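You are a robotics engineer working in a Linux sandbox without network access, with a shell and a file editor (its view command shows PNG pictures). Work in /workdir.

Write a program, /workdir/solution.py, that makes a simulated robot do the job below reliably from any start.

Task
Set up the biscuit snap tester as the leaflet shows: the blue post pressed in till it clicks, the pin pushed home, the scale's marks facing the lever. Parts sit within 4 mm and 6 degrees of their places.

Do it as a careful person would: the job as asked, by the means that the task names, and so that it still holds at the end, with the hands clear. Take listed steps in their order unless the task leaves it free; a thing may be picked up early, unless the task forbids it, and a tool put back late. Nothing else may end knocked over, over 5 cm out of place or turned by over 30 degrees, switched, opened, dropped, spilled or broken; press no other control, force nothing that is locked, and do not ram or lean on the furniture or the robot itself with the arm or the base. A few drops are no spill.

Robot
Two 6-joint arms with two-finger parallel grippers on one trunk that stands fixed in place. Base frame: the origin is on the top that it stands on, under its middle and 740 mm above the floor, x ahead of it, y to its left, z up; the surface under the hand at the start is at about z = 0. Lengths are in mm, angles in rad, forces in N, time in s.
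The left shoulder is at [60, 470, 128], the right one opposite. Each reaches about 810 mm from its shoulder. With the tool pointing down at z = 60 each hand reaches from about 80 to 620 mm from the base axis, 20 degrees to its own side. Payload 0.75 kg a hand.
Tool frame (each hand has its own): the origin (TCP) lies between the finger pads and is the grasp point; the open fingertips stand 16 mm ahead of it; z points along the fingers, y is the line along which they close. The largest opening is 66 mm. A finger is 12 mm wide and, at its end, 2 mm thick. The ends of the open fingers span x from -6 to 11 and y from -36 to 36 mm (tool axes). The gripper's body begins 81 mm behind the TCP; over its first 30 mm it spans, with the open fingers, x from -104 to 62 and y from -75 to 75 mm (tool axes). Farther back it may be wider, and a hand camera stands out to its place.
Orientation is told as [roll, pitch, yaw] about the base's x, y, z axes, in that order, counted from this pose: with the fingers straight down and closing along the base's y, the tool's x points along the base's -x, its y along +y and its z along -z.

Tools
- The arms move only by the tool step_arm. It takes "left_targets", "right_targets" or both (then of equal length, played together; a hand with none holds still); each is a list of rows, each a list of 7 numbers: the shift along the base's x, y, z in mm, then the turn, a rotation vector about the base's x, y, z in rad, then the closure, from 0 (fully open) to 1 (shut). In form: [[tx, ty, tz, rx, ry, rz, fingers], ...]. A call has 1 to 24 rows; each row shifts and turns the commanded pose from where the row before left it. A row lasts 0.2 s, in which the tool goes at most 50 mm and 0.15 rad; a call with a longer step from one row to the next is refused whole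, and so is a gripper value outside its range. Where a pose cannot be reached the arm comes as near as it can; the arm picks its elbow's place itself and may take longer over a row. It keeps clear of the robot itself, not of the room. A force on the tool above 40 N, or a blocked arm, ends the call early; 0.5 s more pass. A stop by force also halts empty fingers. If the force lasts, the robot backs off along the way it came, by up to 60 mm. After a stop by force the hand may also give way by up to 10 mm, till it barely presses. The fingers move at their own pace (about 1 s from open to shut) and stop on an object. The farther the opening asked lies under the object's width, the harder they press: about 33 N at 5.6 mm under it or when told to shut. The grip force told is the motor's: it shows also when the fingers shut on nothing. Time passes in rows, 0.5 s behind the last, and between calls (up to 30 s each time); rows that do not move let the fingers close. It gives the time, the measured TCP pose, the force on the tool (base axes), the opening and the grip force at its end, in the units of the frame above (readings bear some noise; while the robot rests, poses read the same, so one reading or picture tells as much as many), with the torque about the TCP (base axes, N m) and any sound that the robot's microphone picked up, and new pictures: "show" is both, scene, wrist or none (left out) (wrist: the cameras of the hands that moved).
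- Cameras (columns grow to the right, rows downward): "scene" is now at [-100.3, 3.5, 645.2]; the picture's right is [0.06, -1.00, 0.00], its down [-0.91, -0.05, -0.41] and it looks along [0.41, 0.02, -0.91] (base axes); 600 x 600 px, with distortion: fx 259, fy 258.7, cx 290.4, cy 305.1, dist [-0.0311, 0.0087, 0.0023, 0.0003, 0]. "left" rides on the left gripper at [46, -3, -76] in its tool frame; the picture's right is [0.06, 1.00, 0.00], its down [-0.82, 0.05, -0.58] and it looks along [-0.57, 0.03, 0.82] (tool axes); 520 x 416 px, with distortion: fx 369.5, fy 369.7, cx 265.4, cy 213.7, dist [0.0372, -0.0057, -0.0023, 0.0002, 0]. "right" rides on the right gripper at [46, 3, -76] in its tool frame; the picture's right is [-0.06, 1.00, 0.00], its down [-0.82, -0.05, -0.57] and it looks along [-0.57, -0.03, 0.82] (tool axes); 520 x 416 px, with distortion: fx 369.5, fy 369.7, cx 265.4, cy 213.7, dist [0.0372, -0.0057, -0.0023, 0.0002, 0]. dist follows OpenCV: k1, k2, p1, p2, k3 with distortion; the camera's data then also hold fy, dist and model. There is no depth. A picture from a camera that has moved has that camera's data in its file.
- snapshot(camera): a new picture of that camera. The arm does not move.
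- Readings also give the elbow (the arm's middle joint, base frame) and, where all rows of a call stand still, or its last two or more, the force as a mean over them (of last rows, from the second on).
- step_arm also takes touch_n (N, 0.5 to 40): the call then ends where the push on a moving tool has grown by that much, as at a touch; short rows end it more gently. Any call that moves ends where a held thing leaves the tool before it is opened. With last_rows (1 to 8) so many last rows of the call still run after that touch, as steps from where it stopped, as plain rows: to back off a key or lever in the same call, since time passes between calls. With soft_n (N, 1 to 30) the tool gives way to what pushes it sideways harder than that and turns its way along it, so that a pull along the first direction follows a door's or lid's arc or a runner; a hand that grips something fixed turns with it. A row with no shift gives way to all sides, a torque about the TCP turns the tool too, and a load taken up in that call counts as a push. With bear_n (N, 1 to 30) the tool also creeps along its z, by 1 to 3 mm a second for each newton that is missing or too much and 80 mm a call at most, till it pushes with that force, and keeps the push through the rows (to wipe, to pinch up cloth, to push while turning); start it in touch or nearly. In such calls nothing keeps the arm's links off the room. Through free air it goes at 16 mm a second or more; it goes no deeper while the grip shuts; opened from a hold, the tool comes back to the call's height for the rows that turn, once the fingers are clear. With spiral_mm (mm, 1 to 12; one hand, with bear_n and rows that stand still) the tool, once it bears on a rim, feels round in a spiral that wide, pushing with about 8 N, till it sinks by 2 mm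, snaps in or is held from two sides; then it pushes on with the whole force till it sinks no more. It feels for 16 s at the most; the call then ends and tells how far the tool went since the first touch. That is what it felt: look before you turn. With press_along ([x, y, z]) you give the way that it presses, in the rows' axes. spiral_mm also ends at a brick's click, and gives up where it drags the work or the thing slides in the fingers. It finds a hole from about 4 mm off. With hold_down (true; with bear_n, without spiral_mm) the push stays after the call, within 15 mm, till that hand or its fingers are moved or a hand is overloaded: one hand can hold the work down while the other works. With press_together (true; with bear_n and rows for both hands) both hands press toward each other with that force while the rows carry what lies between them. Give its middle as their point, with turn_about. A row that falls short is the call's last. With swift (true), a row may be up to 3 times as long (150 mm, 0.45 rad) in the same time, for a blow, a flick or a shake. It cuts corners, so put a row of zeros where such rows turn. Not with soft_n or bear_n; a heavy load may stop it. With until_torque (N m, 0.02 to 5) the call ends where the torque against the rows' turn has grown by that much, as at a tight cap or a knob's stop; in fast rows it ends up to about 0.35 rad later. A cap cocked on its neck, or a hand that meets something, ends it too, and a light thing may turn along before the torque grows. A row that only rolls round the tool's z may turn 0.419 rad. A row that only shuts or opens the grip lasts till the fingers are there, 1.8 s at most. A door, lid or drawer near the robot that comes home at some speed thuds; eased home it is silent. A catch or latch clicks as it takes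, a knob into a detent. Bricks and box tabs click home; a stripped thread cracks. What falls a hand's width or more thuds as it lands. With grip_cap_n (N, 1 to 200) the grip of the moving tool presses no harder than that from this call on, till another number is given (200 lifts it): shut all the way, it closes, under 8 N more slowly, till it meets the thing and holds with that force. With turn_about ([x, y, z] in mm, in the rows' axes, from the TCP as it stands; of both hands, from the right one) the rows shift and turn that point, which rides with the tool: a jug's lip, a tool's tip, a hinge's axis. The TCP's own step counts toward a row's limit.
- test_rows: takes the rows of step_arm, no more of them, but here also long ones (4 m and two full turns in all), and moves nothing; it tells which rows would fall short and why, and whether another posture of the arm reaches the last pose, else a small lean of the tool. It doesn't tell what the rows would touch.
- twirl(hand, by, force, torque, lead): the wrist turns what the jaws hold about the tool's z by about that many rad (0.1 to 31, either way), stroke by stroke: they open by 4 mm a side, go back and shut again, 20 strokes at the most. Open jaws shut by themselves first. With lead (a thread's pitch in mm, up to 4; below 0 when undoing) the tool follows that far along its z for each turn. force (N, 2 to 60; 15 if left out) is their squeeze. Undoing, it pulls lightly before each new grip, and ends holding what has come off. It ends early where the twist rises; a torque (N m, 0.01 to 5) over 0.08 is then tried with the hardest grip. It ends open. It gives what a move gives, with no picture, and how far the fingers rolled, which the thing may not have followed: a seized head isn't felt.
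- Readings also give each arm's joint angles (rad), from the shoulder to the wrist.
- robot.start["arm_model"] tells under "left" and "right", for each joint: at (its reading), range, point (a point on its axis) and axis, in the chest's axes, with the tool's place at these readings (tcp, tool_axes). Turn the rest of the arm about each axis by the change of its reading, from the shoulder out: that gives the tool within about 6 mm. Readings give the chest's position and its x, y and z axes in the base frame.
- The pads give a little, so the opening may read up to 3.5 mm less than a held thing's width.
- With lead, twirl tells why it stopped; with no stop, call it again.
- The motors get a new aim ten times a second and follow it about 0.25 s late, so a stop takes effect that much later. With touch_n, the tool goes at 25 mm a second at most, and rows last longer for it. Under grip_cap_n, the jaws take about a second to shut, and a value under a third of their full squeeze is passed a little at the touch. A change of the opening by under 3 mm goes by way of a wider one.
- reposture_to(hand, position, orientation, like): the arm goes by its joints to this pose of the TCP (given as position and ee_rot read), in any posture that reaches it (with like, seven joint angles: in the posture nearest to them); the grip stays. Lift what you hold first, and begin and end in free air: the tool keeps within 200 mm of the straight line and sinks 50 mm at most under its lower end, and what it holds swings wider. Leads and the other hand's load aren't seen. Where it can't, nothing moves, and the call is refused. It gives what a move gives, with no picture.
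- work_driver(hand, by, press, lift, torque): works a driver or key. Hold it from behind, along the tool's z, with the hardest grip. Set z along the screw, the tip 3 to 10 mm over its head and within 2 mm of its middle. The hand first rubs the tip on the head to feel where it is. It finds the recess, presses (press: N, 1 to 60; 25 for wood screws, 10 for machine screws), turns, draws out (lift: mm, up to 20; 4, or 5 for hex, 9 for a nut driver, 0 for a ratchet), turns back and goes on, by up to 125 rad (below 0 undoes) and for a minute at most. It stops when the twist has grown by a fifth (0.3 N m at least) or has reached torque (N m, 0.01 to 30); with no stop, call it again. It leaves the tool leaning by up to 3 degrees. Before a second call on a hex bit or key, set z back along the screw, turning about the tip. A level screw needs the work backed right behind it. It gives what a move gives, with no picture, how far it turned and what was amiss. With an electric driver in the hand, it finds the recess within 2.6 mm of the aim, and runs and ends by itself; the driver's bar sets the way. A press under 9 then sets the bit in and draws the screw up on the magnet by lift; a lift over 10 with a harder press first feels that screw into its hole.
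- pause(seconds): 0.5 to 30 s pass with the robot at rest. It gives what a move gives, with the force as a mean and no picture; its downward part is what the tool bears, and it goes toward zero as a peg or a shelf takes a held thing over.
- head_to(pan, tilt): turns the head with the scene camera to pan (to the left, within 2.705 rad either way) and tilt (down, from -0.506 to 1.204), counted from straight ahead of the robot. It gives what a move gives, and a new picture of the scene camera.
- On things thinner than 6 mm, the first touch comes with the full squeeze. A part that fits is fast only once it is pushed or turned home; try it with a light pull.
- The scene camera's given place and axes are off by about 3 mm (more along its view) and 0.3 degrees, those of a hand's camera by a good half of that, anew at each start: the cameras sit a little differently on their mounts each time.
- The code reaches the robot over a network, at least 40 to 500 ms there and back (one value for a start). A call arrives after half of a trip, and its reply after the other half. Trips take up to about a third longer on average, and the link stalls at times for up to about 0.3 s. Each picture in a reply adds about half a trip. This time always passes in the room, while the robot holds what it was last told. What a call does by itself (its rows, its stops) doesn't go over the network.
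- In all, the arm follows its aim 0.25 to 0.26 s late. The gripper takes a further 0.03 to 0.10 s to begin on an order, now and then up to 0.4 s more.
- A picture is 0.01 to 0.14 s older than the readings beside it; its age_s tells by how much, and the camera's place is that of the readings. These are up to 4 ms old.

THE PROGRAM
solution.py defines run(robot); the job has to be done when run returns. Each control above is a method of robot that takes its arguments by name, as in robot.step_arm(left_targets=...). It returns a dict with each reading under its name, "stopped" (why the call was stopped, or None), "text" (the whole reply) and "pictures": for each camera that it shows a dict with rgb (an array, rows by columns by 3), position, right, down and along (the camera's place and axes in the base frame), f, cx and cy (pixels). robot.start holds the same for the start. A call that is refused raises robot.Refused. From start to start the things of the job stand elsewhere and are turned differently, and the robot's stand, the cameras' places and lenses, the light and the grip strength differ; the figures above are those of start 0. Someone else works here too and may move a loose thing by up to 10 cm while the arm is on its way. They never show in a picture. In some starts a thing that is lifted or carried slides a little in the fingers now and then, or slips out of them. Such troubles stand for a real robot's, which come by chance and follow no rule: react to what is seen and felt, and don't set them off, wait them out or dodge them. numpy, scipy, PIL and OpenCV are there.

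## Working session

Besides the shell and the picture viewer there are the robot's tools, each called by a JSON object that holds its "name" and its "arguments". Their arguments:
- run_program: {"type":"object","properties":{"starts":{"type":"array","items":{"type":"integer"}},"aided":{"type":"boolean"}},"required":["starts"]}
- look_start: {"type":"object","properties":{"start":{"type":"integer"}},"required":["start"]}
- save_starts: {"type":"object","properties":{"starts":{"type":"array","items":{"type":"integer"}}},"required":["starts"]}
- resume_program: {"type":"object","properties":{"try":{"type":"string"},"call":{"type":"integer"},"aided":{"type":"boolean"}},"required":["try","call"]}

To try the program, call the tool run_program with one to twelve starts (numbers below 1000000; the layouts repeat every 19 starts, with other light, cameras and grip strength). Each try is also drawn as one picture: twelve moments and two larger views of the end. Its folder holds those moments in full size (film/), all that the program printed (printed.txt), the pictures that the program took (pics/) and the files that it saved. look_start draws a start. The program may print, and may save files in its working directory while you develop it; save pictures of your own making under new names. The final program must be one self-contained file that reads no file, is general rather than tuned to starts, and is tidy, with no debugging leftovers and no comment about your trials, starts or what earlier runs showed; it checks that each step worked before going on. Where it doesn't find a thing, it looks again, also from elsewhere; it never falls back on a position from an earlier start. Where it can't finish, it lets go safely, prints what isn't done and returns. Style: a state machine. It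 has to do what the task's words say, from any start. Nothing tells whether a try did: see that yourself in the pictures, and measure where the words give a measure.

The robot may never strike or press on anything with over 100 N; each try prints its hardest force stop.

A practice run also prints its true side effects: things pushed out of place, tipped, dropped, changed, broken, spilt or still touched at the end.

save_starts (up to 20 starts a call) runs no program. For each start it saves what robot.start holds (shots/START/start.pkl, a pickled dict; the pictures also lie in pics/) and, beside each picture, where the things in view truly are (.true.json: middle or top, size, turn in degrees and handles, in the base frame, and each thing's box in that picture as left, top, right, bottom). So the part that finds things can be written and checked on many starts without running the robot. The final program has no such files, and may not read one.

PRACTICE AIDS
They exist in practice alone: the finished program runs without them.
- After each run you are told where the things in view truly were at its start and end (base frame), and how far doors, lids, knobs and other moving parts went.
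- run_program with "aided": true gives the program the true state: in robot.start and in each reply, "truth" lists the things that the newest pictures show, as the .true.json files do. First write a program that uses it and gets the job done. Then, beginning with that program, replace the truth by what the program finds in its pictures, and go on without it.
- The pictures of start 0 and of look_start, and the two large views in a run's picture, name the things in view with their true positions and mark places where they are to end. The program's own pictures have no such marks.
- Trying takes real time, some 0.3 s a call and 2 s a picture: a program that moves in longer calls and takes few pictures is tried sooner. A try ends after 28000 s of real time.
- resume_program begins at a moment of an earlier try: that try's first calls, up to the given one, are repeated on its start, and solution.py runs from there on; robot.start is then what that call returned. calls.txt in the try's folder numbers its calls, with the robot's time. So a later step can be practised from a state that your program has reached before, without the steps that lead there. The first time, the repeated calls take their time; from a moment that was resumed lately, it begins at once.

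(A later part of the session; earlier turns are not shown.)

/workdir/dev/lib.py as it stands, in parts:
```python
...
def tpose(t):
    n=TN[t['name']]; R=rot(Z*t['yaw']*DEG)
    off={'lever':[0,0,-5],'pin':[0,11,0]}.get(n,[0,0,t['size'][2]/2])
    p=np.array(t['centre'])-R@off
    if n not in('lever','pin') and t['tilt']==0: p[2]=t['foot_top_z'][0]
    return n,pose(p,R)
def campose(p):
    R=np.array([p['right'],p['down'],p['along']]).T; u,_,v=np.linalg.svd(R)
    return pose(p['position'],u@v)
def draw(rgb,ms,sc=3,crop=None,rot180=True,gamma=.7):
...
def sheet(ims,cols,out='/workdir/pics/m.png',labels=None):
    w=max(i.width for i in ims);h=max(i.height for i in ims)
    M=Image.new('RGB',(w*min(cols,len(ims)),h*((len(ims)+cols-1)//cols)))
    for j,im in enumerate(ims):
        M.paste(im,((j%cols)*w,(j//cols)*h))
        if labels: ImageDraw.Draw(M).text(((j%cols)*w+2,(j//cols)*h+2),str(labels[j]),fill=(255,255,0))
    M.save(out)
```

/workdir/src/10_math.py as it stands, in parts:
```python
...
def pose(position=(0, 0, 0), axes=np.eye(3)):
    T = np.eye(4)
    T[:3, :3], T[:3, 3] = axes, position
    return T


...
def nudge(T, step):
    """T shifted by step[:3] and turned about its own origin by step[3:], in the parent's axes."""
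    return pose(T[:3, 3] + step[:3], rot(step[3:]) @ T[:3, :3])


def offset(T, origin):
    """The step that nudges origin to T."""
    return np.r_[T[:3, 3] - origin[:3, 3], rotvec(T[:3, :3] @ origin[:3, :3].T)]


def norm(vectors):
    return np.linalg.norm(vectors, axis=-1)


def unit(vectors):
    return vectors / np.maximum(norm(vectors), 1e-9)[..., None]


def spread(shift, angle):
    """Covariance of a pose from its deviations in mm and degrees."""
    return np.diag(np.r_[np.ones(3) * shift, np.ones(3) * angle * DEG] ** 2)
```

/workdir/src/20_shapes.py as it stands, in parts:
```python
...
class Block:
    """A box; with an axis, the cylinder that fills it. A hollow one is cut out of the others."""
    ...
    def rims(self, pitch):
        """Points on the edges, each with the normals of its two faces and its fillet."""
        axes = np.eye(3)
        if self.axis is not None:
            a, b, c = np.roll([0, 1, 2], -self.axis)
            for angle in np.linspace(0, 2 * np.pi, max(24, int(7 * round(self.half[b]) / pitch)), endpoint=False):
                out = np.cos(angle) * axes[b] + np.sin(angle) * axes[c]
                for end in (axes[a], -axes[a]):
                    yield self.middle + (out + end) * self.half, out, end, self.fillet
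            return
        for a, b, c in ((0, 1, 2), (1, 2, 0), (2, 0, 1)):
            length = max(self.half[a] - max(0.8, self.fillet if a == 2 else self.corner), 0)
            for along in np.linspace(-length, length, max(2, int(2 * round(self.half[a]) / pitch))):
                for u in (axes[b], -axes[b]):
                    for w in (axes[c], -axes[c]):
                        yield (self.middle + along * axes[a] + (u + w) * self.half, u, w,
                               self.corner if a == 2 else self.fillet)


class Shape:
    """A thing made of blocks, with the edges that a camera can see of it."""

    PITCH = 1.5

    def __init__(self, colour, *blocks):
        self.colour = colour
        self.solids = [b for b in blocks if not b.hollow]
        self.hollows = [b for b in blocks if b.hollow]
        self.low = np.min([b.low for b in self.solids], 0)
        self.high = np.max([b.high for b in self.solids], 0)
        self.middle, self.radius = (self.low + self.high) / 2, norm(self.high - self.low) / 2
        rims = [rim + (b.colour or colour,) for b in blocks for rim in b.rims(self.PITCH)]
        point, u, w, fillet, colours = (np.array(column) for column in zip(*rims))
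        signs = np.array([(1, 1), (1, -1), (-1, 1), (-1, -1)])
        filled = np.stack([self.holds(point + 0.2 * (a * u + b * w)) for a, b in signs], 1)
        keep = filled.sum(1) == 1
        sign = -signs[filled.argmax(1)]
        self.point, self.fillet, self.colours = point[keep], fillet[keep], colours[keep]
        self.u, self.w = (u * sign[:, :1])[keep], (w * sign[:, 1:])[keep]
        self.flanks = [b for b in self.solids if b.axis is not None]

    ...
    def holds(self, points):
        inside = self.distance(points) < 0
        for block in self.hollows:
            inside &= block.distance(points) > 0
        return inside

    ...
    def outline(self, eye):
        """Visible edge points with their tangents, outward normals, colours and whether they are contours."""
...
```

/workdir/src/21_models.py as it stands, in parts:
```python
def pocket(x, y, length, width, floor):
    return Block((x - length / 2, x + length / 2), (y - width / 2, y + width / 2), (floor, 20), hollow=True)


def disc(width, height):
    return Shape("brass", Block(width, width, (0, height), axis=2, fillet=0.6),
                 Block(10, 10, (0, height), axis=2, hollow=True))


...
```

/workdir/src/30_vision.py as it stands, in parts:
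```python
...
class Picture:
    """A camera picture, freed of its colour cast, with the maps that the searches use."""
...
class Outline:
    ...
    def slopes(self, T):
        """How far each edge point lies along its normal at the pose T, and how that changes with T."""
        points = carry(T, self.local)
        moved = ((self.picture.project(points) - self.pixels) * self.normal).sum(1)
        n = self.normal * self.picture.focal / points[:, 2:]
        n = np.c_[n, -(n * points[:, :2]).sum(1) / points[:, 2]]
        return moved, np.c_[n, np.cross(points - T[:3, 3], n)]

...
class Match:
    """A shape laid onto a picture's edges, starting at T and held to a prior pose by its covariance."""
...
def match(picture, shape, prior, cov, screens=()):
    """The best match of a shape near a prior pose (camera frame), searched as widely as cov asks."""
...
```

View /workdir/pics/m.png

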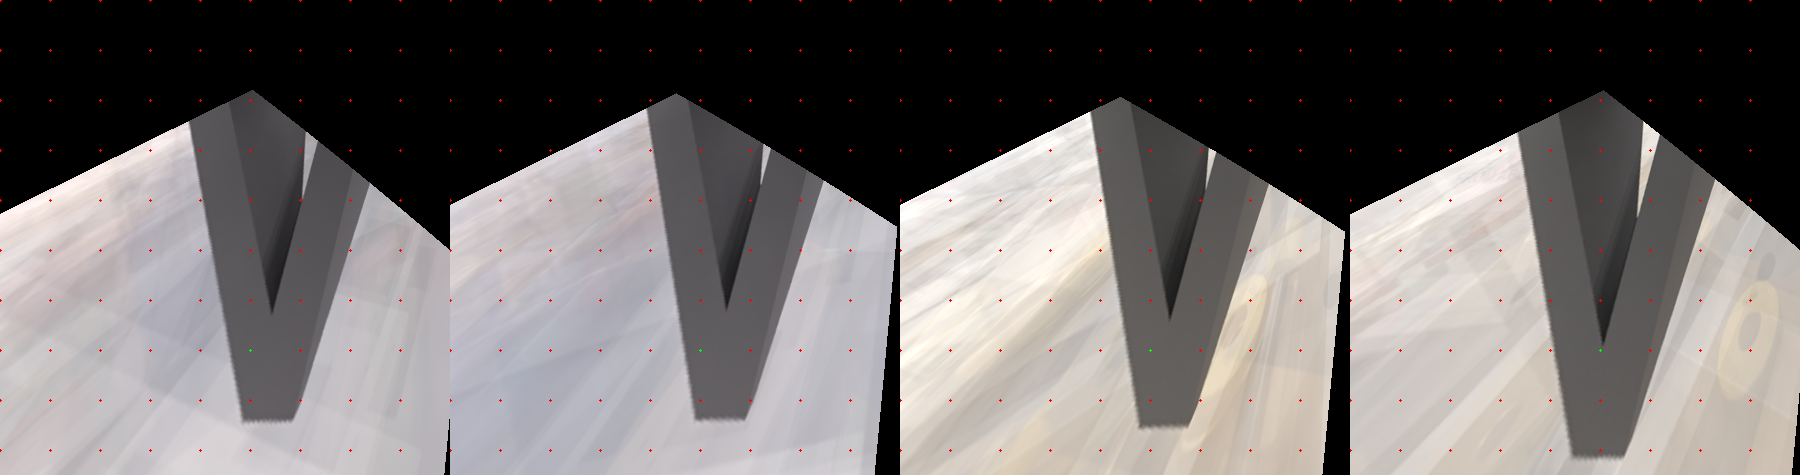

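```bash
cd /workdir; python3 - <<'E'
s=open('src/20_shapes.py').read()
s=s.replace('''            for angle in np.linspace(0, 2 * np.pi, max(24, int(7 * round(self.half[b]) / pitch)), endpoint=False):
                out = np.cos(angle) * axes[b] + np.sin(angle) * axes[c]
                for end in (axes[a], -axes[a]):
                    yield''','''            for end in (axes[a], -axes[a]):
                for angle in np.linspace(0, 2 * np.pi, max(24, int(6.3 * self.half[b] / pitch)), endpoint=False):
                    out = np.cos(angle) * axes[b] + np.sin(angle) * axes[c]
                    yield''')
s=s.replace('''            for along in np.linspace(-length, length, max(2, int(2 * round(self.half[a]) / pitch))):
                for u in (axes[b], -axes[b]):
                    for w in (axes[c], -axes[c]):
''','''            for u in (axes[b], -axes[b]):
                for w in (axes[c], -axes[c]):
                    for along in np.linspace(-length, length, max(2, int(2 * self.half[a] / pitch + 0.4))):
''')
s=s.replace('''class Shape:''','''class Wedge:
    """A box that tapers along z: two sections, each given as (z, xs, ys)."""

    axis, hollow = None, False

    def __init__(self, first, second, colour=None):
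        self.colour = colour
        self.corners = np.array([[(xs[i], ys[j], z) for i, j in ((0, 0), (1, 0), (1, 1), (0, 1))]
                                 for z, xs, ys in (first, second)], float)
        a, b = self.corners
        self.low, self.high = self.corners.min((0, 1)), self.corners.max((0, 1))
        self.normals = np.r_[unit(np.cross(np.roll(a, -1, 0) - a, b - a)), [-Z, Z]]
        self.levels = (self.normals * np.r_[a, a[:1], b[:1]]).sum(1)

    def distance(self, points):
        beyond = norm(np.maximum(np.maximum(self.low - points, points - self.high), 0))
        faces = (points @ self.normals.T - self.levels).max(-1)
        return np.where(beyond > 0, np.maximum(faces, beyond), faces)

    def span(self, eye, rays, grow):
        rate = rays @ self.normals.T
        t = (self.levels + grow - self.normals @ eye) / np.where(np.abs(rate) < 1e-9, 1e-9, rate)
        return np.where(rate <= -1e-9, t, 0).max(1).clip(0), np.where(rate > -1e-9, t, 1).min(1).clip(None, 1)

    def rims(self, pitch):
        (a, b), n = self.corners, self.normals
        for i in range(4):
            for start, end, u, w in ((a[i], b[i], n[(i - 1) % 4], n[i]), (a[i], a[(i + 1) % 4], n[i], n[4]),
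                                     (b[i], b[(i + 1) % 4], n[i], n[5])):
                for point in np.linspace(start, end, int(norm(end - start) / pitch) + 2)[1:-1]:
                    yield point, u, w, 0.0


class Shape:''')
s=s.replace("self.holds(point + 0.2 * (a * u + b * w))","self.holds(point + 0.2 * (a * u + b * w))")
open('src/20_shapes.py','w').write(s)
E
cat > dev/ba.py <<'E'
from lib import *
from scipy.spatial import cKDTree
def ba(make,p,views,iters=4,sig=2.0,widths=(3,2,1.2,.8),verbose=True):
    """views: list of dict(pic,prior,cov,screens,T[,kw])"""
    names=list(p); p0=dict(p)
    for it in range(iters):
        H=np.eye(len(names))/sig**2; g=-H@np.array([p[k]-p0[k] for k in names]); sc=[]; cache={}
        wd=widths[min(it,len(widths)-1)]
        for v in views:
            kw=v.get('kw',{}); key=str(kw)
            if key not in cache: cache[key]=(make(**p,**kw),[make(**{**p,k:p[k]+.004},**kw) for k in names])
            S,Sp=cache[key]
            m=Match(v['pic'],S,v['T'],v['prior'],v['cov'],v['screens'],(max(wd,2),wd,wd)); v['T']=m.T; v['m']=m; sc.append(m.score)
            if m.score==0: continue
            o=m.outline; eye=inv(o.T)[:3,3]; _,J=o.slopes(m.T); G=[]
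            for s in Sp:
                P=s.outline(eye)[0]; d,i=cKDTree(P).query(o.local); D=(P[i]-o.local)*(d<.02)[:,None]/.004
                G.append((J[:,:3]*(D@m.T[:3,:3].T)).sum(1))
            G=np.array(G).T; w=m.weight[:,None]; K=np.linalg.inv(v['cov'])
            A=J.T@(J*w)+K; B=J.T@(G*w); b=J.T@(w[:,0]*m.miss)-K@offset(m.T,v['prior'])
            H+=G.T@(G*w)-B.T@np.linalg.solve(A,B); g+=G.T@(w[:,0]*m.miss)-B.T@np.linalg.solve(A,b)
        d=np.linalg.solve(H,g); sd=np.sqrt(np.diag(np.linalg.inv(H)))
        for k,x in zip(names,d): p[k]+=x
    print(' '.join('%s=%.2f(%.2f)'%(k,p[k],s) for k,s in zip(names,sd)),'| score',np.round(sc,2) if verbose else np.mean(sc))
    return p
def tool(r,h): return pose(r[h+'_position'],Rotation.from_euler('xyz',r[h+'_ee_rot']).as_matrix()@np.diag([-1.,1,-1]))
E
cat > dev/f3.py <<'E'
from ba import *
def make(x0,x1,X0,X1,zt,th=20,w=66):
    return Shape('dark',Wedge((-60,(X0,X1),(w/2,w/2+th)),(zt,(x0,x1),(w/2,w/2+2))),Wedge((-60,(X0,X1),(-w/2-th,-w/2)),(zt,(x0,x1),(-w/2-2,-w/2))))
p=dict(x0=-2.5,x1=7.5,X0=-15,X1=26,zt=16,th=16)
vs=[]
for i in range(19):
    r=pickle.load(open(f'shots/{i}/start.pkl','rb'))
    for h in('left','right'):
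        pic=Picture(r['pictures'][h]); T=inv(campose(r['pictures'][h]))@tool(r,h); cov=spread(1.5,.2)
        vs.append(dict(pic=pic,prior=T,cov=cov,screens=(),T=match(pic,make(**p),T,cov).T,rgb=r['pictures'][h]['rgb']))
ba(make,p,vs,6,sig=5)
D=np.array([np.r_[inv(v['T'])[:3,3],inv(v['prior'])[:3,3]] for v in vs]); print(np.c_[D[0::2],D[1::2]][:10]); print((D[:,:3]-D[:,3:]).std(0))
sheet([draw(v['rgb'],[v['m']],1) for v in vs[:3]],3)
E
python3 dev/f3.py
```

```text
x0=-1.63(0.24) x1=8.38(0.24) X0=-14.50(0.25) X1=26.84(0.25) zt=16.34(0.24) th=22.17(0.11) | score [0.9  0.92 0.94 0.89 0.89 0.95 0.9  0.96 0.93 0.92 0.89 0.94 0.89 0.94 0.92 0.92 0.93 0.92 0.91 0.93 0.9  0.92 0.93 0.95 0.94 0.92 0.93 0.95 0.92 0.94 0.9  0.91 0.86 0.92 0.93 0.93 0.91 0.92]
[[ 47.59  -3.35 -78.73  45.44  -2.12 -76.02  46.62   2.33 -78.33  45.98   3.34 -76.21]
 [ 46.04  -2.41 -77.65  45.28  -2.15 -76.41  45.21   1.58 -74.44  46.04   3.18 -76.32]
 [ 49.21  -1.48 -78.61  45.57  -1.71 -76.37  46.63   2.73 -78.03  46.23   3.16 -76.2 ]
 [ 46.87  -1.24 -73.38  47.18  -3.22 -76.28  45.43   1.44 -74.35  47.13   2.23 -76.3 ]
 [ 44.42  -2.07 -75.61  46.68  -3.71 -76.1   46.37   1.39 -76.34  46.     2.28 -76.07]
 [ 45.6   -2.89 -73.51  45.44  -2.53 -76.61  46.64   2.86 -76.29  46.13   2.91 -76.2 ]
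 [ 46.15  -3.11 -76.63  45.89  -3.94 -76.33  45.68   2.51 -78.33  46.03   2.73 -76.11]
 [ 47.65  -2.29 -74.81  45.48  -2.96 -76.4   46.16   1.73 -76.99  45.93   2.98 -76.02]
 [ 48.23  -2.95 -81.29  47.33  -2.42 -75.9   44.03   2.37 -75.54  46.88   2.76 -76.4 ]
 [ 44.85  -0.43 -74.45  47.24  -3.97 -76.3   46.45   2.52 -77.49  46.85   2.28 -76.15]]
[1.62 1.21 1.95]
```

View /workdir/pics/m.png

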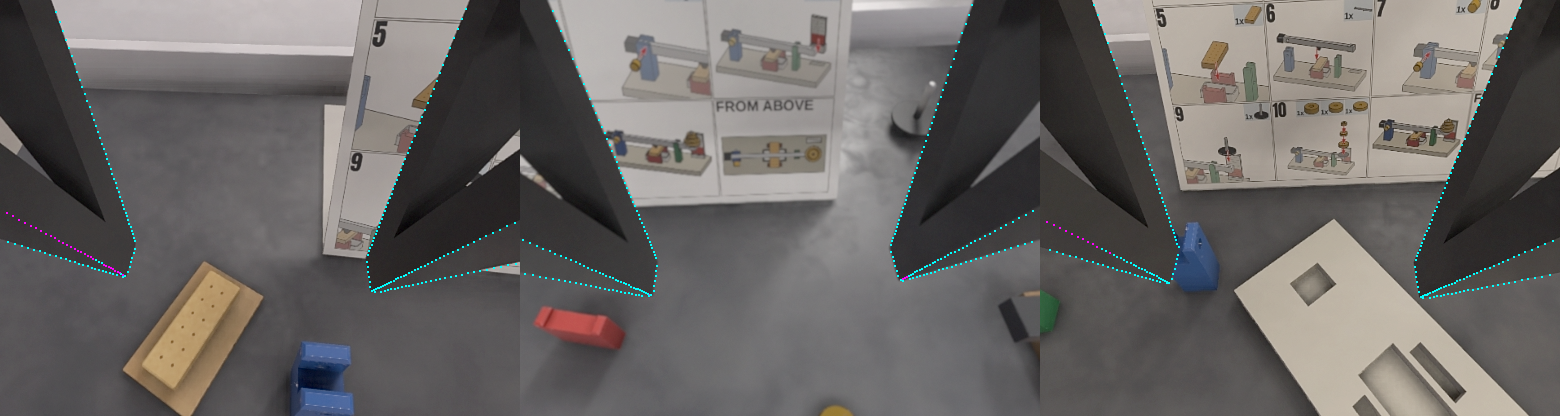

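```bash
cd /workdir; cat >> src/21_models.py <<'E'
def fingers(width):
    near = width / 2
    return Shape("dark", *(Wedge((-60, (-14.5, 26.8), sorted((s * near, s * (near + 22.2)))),
                                 (16.3, (-1.6, 8.4), sorted((s * near, s * (near + 2))))) for s in (1, -1)))


E
cat > dev/f4.py <<'E'
from ba import *
V=pickle.load(open('data/views17.pkl','rb'))
F=fingers(66); mount={}
def views(name,S,idx=None,extra=(),shift=np.zeros(3)):
    out=[]
    for i,(n,az,el,h,t,r) in enumerate(V):
        if (TN[n]!=name if idx is None else i not in idx): continue
        if TN[n]!=name: t=[u for v in V for u in v[5]['truth'] if TN[u['name']]==name][0]
        pic=Picture(r['pictures'][h]); C=campose(r['pictures'][h]); W=tpose(t)[1]@pose(shift); Tl=tool(r,h)
        if h not in mount: mount[h]=match(pic,F,inv(C)@Tl,spread(2,.2)).T
        e={'left':[0.9,-.4,-5.8],'right':[-1,.3,-3.8]}[h]
        C=nudge(Tl,np.r_[0,0,0,np.array(e)*DEG])@inv(mount[h])
        T=inv(C)@W; A=np.eye(6); A[:3,3:]=-np.cross(np.eye(3),T[:3,3]-[0,0,60]); cov=A@spread(4,1.2)@A.T+spread(1,.5)
        sc=[(F,mount[h],1.0)]
        out.append(dict(pic=pic,prior=T,cov=cov,screens=sc,T=match(pic,S,T,cov,sc).T,rgb=r['pictures'][h]['rgb'],i=i))
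    return out
def base(px,pl,pw,cx,cl,cw,sy,sl,sw,gx,gl,gw,kx,ky,kl,kw_):
    return Shape("white", Block(310, 120, (0, 20)), pocket(px,0,pl,pw,5), pocket(cx,0,cl,cw,8),pocket(cx,sy,sl,sw,5), pocket(cx,-sy,sl,sw,5), pocket(gx,0,gl,gw,5),pocket(kx,ky,kl,kw_,5))
def cup(l,w,f,c,c2,f2): return Shape("white", Block(70, 38, (0, 28), fillet=f, corner=c), Block(l,w, (2.5, 28), hollow=True, fillet=f2, corner=c2))
def support(h,n,f,g): return Shape("red", Block(44, 12, (0, h), fillet=f), Block((-22, -n), 12, (h, 45), fillet=g,corner=f),Block((n, 22), 12, (h, 45), fillet=g,corner=f))
def guide(h,n,f,g): return Shape("green", Block(16, 28, (0, h), fillet=f), Block(16, (-14, -n), (h, 85), fillet=g, corner=f),Block(16, (n, 14), (h, 85), fillet=g, corner=f))
def pivot(h,n,f,g,d,z): return Shape("blue", Block(26, 32, (0, h), fillet=f), Block(26, (-16, -n), (h, 87), fillet=g, corner=f),Block(26, (n, 16), (h, 87), fillet=g, corner=f), Block(d, 32, (z-d/2,z+d/2), axis=1, hollow=True))
def scale(h,w,y0,y1,f): return Shape("white", Block(44, 16, (0, h), fillet=f), Block(w, (y0,y1), (h, 100), fillet=f))
def biscuit(f,c): return Shape("wood", Block(29, 82, (0, 11), fillet=f, corner=c))
def lever(a,b,w,h,ew,eh,hx,hd,px,pd,nx,nw,nt): return Shape("metal", Block((a, b), w, h), Block((-139.5, a), 26, 20, colour="dark"),Block((b, 139.5), ew, eh), Block((hx-hd/2, hx+hd/2), hd, eh, axis=2, hollow=True),Block((px-pd/2, px+pd/2), w, pd, axis=1, hollow=True),Wedge((-20,(nx-nt,nx+nt),(-5,5)),(-h/2,(nx-nw,nx+nw),(-5,5)),'dark'))
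def pin(k,d,f,g): return Shape("brass", Block(18, (-16, k), 18, axis=1, fillet=f), Block(d, (k, 38), d, axis=1, fillet=g, colour="metal"))
def carrier(a,b,d,g): return Shape("dark", Block(52, 52, (a, b), axis=2), Block(d, d, (b, 60), axis=2, fillet=g, colour="metal"))
def medium(d,f,h): return Shape("brass", Block(37, 37, (0, h), axis=2, fillet=f),Block(d, d, (0, h), axis=2, hollow=True))
def small(d,f,h): return Shape("brass", Block(28, 28, (0, h), axis=2, fillet=f),Block(d, d, (0, h), axis=2, hollow=True))
def holder(h,x,y,d): return Shape("wood", Block(200, 120, (0, h)),Block((x-d/2,x+d/2),(y-d/2,y+d/2),(2,h),axis=2,hollow=True))
P=dict(base=dict(px=-115,pl=27,pw=33,cx=0,cl=72,cw=40,sy=31.5,sl=45,sw=13,gx=68,gl=17,gw=29,kx=119,ky=45,kl=45,kw_=17),
cup=dict(l=65,w=33,f=1,c=4,c2=2,f2=1),support=dict(h=40,n=16,f=.6,g=1),guide=dict(h=50,n=6.5,f=.6,g=2),pivot=dict(h=62,n=6.5,f=.6,g=2,d=9,z=72),
scale=dict(h=16,w=44,y0=-2.5,y1=2.5,f=.8),biscuit=dict(f=1.5,c=2),lever=dict(a=-119.5,b=121.5,w=10,h=16,ew=18,eh=16,hx=130.5,hd=9,px=-104.5,pd=9,nx=10.5,nw=7,nt=2),
pin=dict(k=0,d=8,f=1,g=2),carrier=dict(a=12,b=16,d=8,g=2),medium=dict(d=10,f=.6,h=12),small=dict(d=10,f=.6,h=11),holder=dict(h=18,x=50,y=-30,d=9))
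if __name__=='__main__':
  ims=[]
  for n in sys.argv[1:]:
    mk=globals()[n]; vs=views(n,mk(**P[n]),{'holder':[38,43,45,46,47,48,36],'lever':[38,39,40,41,42,43,44,46,47,48]}.get(n)); print(n,end=': '); ba(mk,P[n],vs,5)
    big=n in('base','lever','holder')
    ims+=[draw(v['rgb'],[v['m']],1.2 if big else 2.2,None if big else (400,520)) for v in vs[:6 if big else 2]]
  sheet(ims,3 if big else 5)
E
python3 dev/f4.py base cup biscuit medium small holder; python3 dev/f4.py support guide pivot scale carrier
```

```text
base: px=-115.03(0.07) pl=26.97(0.09) pw=32.92(0.11) cx=-0.05(0.09) cl=70.95(0.10) cw=39.01(0.08) sy=31.03(0.03) sl=44.90(0.13) sw=12.87(0.06) gx=67.96(0.10) gl=16.97(0.12) gw=28.76(0.16) kx=118.05(0.14) ky=44.05(0.08) kl=44.92(0.24) kw_=16.99(0.13) | score [0.97 0.98 0.98 0.98 0.93 0.99 0.98 0.98 0.93]
cup: l=63.70(0.16) w=32.07(0.11) f=1.45(0.22) c=3.95(0.25) c2=1.30(1.97) f2=1.71(0.37) | score [0.84 0.81 0.85]
biscuit: f=1.85(0.22) c=2.00(0.34) | score [0.93 0.88 0.95 0.93]
medium: d=9.91(0.16) f=-0.31(0.39) h=11.45(0.41) | score [0.81 0.87]
small: d=9.67(0.16) f=-0.69(0.38) h=9.88(0.40) | score [0.88 0.87]
holder: h=17.41(0.11) x=46.32(0.21) y=-30.02(0.17) d=7.58(0.27) | score [0.89 0.76 0.79 0.72 0.88 0.71 0.88]
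support: h=41.09(0.19) n=15.41(0.09) f=0.56(0.16) g=1.02(0.24) | score [0.9  0.91 0.92]
guide: h=49.78(0.22) n=6.89(0.10) f=-0.24(0.22) g=-0.18(0.30) | score [0.86 0.84 0.79 0.84]
pivot: h=63.93(0.19) n=6.97(0.09) f=-0.68(0.21) g=-0.93(0.26) d=8.90(0.16) z=73.64(0.14) | score [0.9  0.85 0.82 0.84]
scale: h=19.66(0.22) w=43.70(0.18) y0=-2.23(0.12) y1=2.39(0.11) f=-2.04(0.27) | score [0.57 0.84 0.9  0.73]
carrier: a=12.02(0.63) b=15.94(0.63) d=7.96(0.07) g=3.04(1.12) | score [0.82 0.88 0.88]
```

View /workdir/pics/m.png

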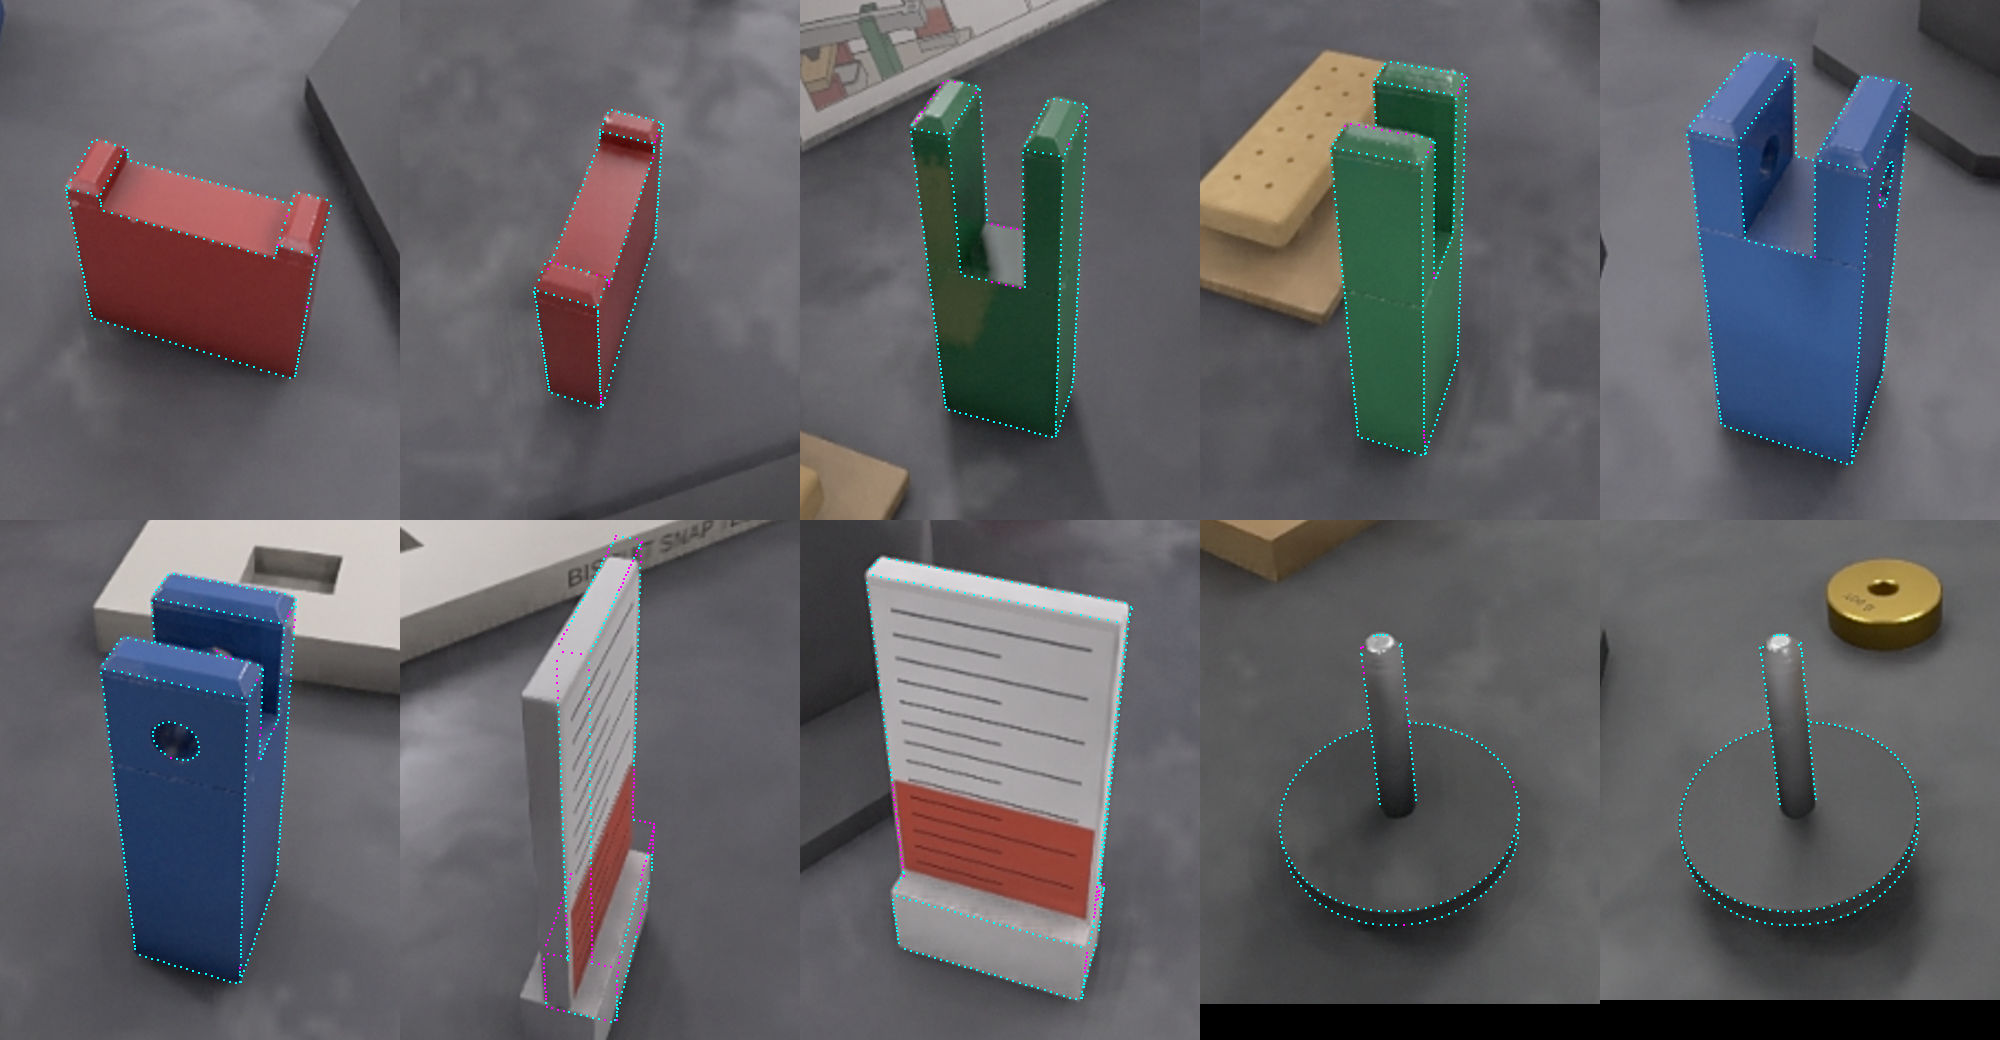

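```bash
cd /workdir; python3 - <<'E'
s=open('src/21_models.py').read()
s=s.replace('''def disc(''','''def prong(xs, ys, foot, top, chamfer):
    inset = [(a + chamfer + 0.05, b - chamfer - 0.05) for a, b in (xs, ys)]
    return Block(xs, ys, (foot, top - chamfer)), Wedge((top - chamfer, xs, ys), (top, *inset))


def disc(''')
open('src/21_models.py','w').write(s)
s=open('dev/f4.py').read()
s=s.replace("if __name__","""def support(h,n,g,t): return Shape("red", Block(44, 12, (0, h)), *prong((-22,-n),(-6,6),h,t,g), *prong((n,22),(-6,6),h,t,g))
def guide(h,n,g,t): return Shape("green", Block(16, 28, (0, h)), *prong((-8,8),(-14,-n),h,t,g),*prong((-8,8),(n,14),h,t,g))
def pivot(h,n,g,t,d,z): return Shape("blue", Block(26, 32, (0, h)), *prong((-13,13),(-16,-n),h,t,g),*prong((-13,13),(n,16),h,t,g), Block(d, 32, (z-d/2,z+d/2), axis=1, hollow=True))
def scale(h,w,y0,y1,t): return Shape("white", Block(44, 16, (0, h),fillet=.3), Block(w, (y0,y1), (h, t), fillet=.8))
def medium(d,D,h): return Shape("brass", Block(D, D, (0, h), axis=2),Block(d, d, (0, h), axis=2, hollow=True))
small=medium
P.update(support=dict(h=41,n=15.5,g=1.5,t=45),guide=dict(h=50,n=7,g=2,t=85),pivot=dict(h=64,n=7,g=2,t=87,d=9,z=74),scale=dict(h=20,w=44,y0=-2.5,y1=2.5,t=100),medium=dict(d=10,D=37,h=12),small=dict(d=10,D=28,h=10.6))
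if __name__""")
open('dev/f4.py','w').write(s)
E
python3 dev/f4.py support guide pivot scale medium small pin; python3 dev/f4.py lever
```

```text
support: h=39.14(0.43) n=15.70(0.07) g=1.33(0.08) t=44.23(0.47) | score [0.91 0.9  0.88]
guide: h=48.63(0.34) n=6.84(0.04) g=1.89(0.07) t=85.06(0.40) | score [0.85 0.82 0.79 0.8 ]
pivot: h=62.56(0.29) n=6.73(0.04) g=1.73(0.05) t=86.97(0.28) d=8.76(0.16) z=72.00(0.29) | score [0.9  0.84 0.8  0.82]
scale: h=20.61(0.24) w=44.06(0.17) y0=-3.03(0.09) y1=3.07(0.09) t=99.17(0.43) | score [0.65 0.86 0.94 0.69]
medium: d=9.81(0.21) D=36.48(0.58) h=11.61(0.31) | score [0.81 0.86]
small: d=9.57(0.21) D=27.79(0.46) h=10.28(0.32) | score [0.85 0.87]
pin: k=0.16(0.16) d=7.66(0.07) f=1.38(0.29) g=2.74(0.47) | score [0.78 0.68 0.83 0.81]
lever: a=-117.98(0.11) b=119.68(0.14) w=12.06(0.05) h=17.98(0.10) ew=19.91(0.11) eh=18.24(0.19) hx=129.56(0.12) hd=8.92(0.13) px=-103.58(0.16) pd=9.28(0.16) nx=12.86(0.37) nw=8.49(0.33) nt=3.70(0.30) | score [0.86 0.79 0.84 0.85 0.91 0.83 0.85 0.94 0.83 0.79]
```

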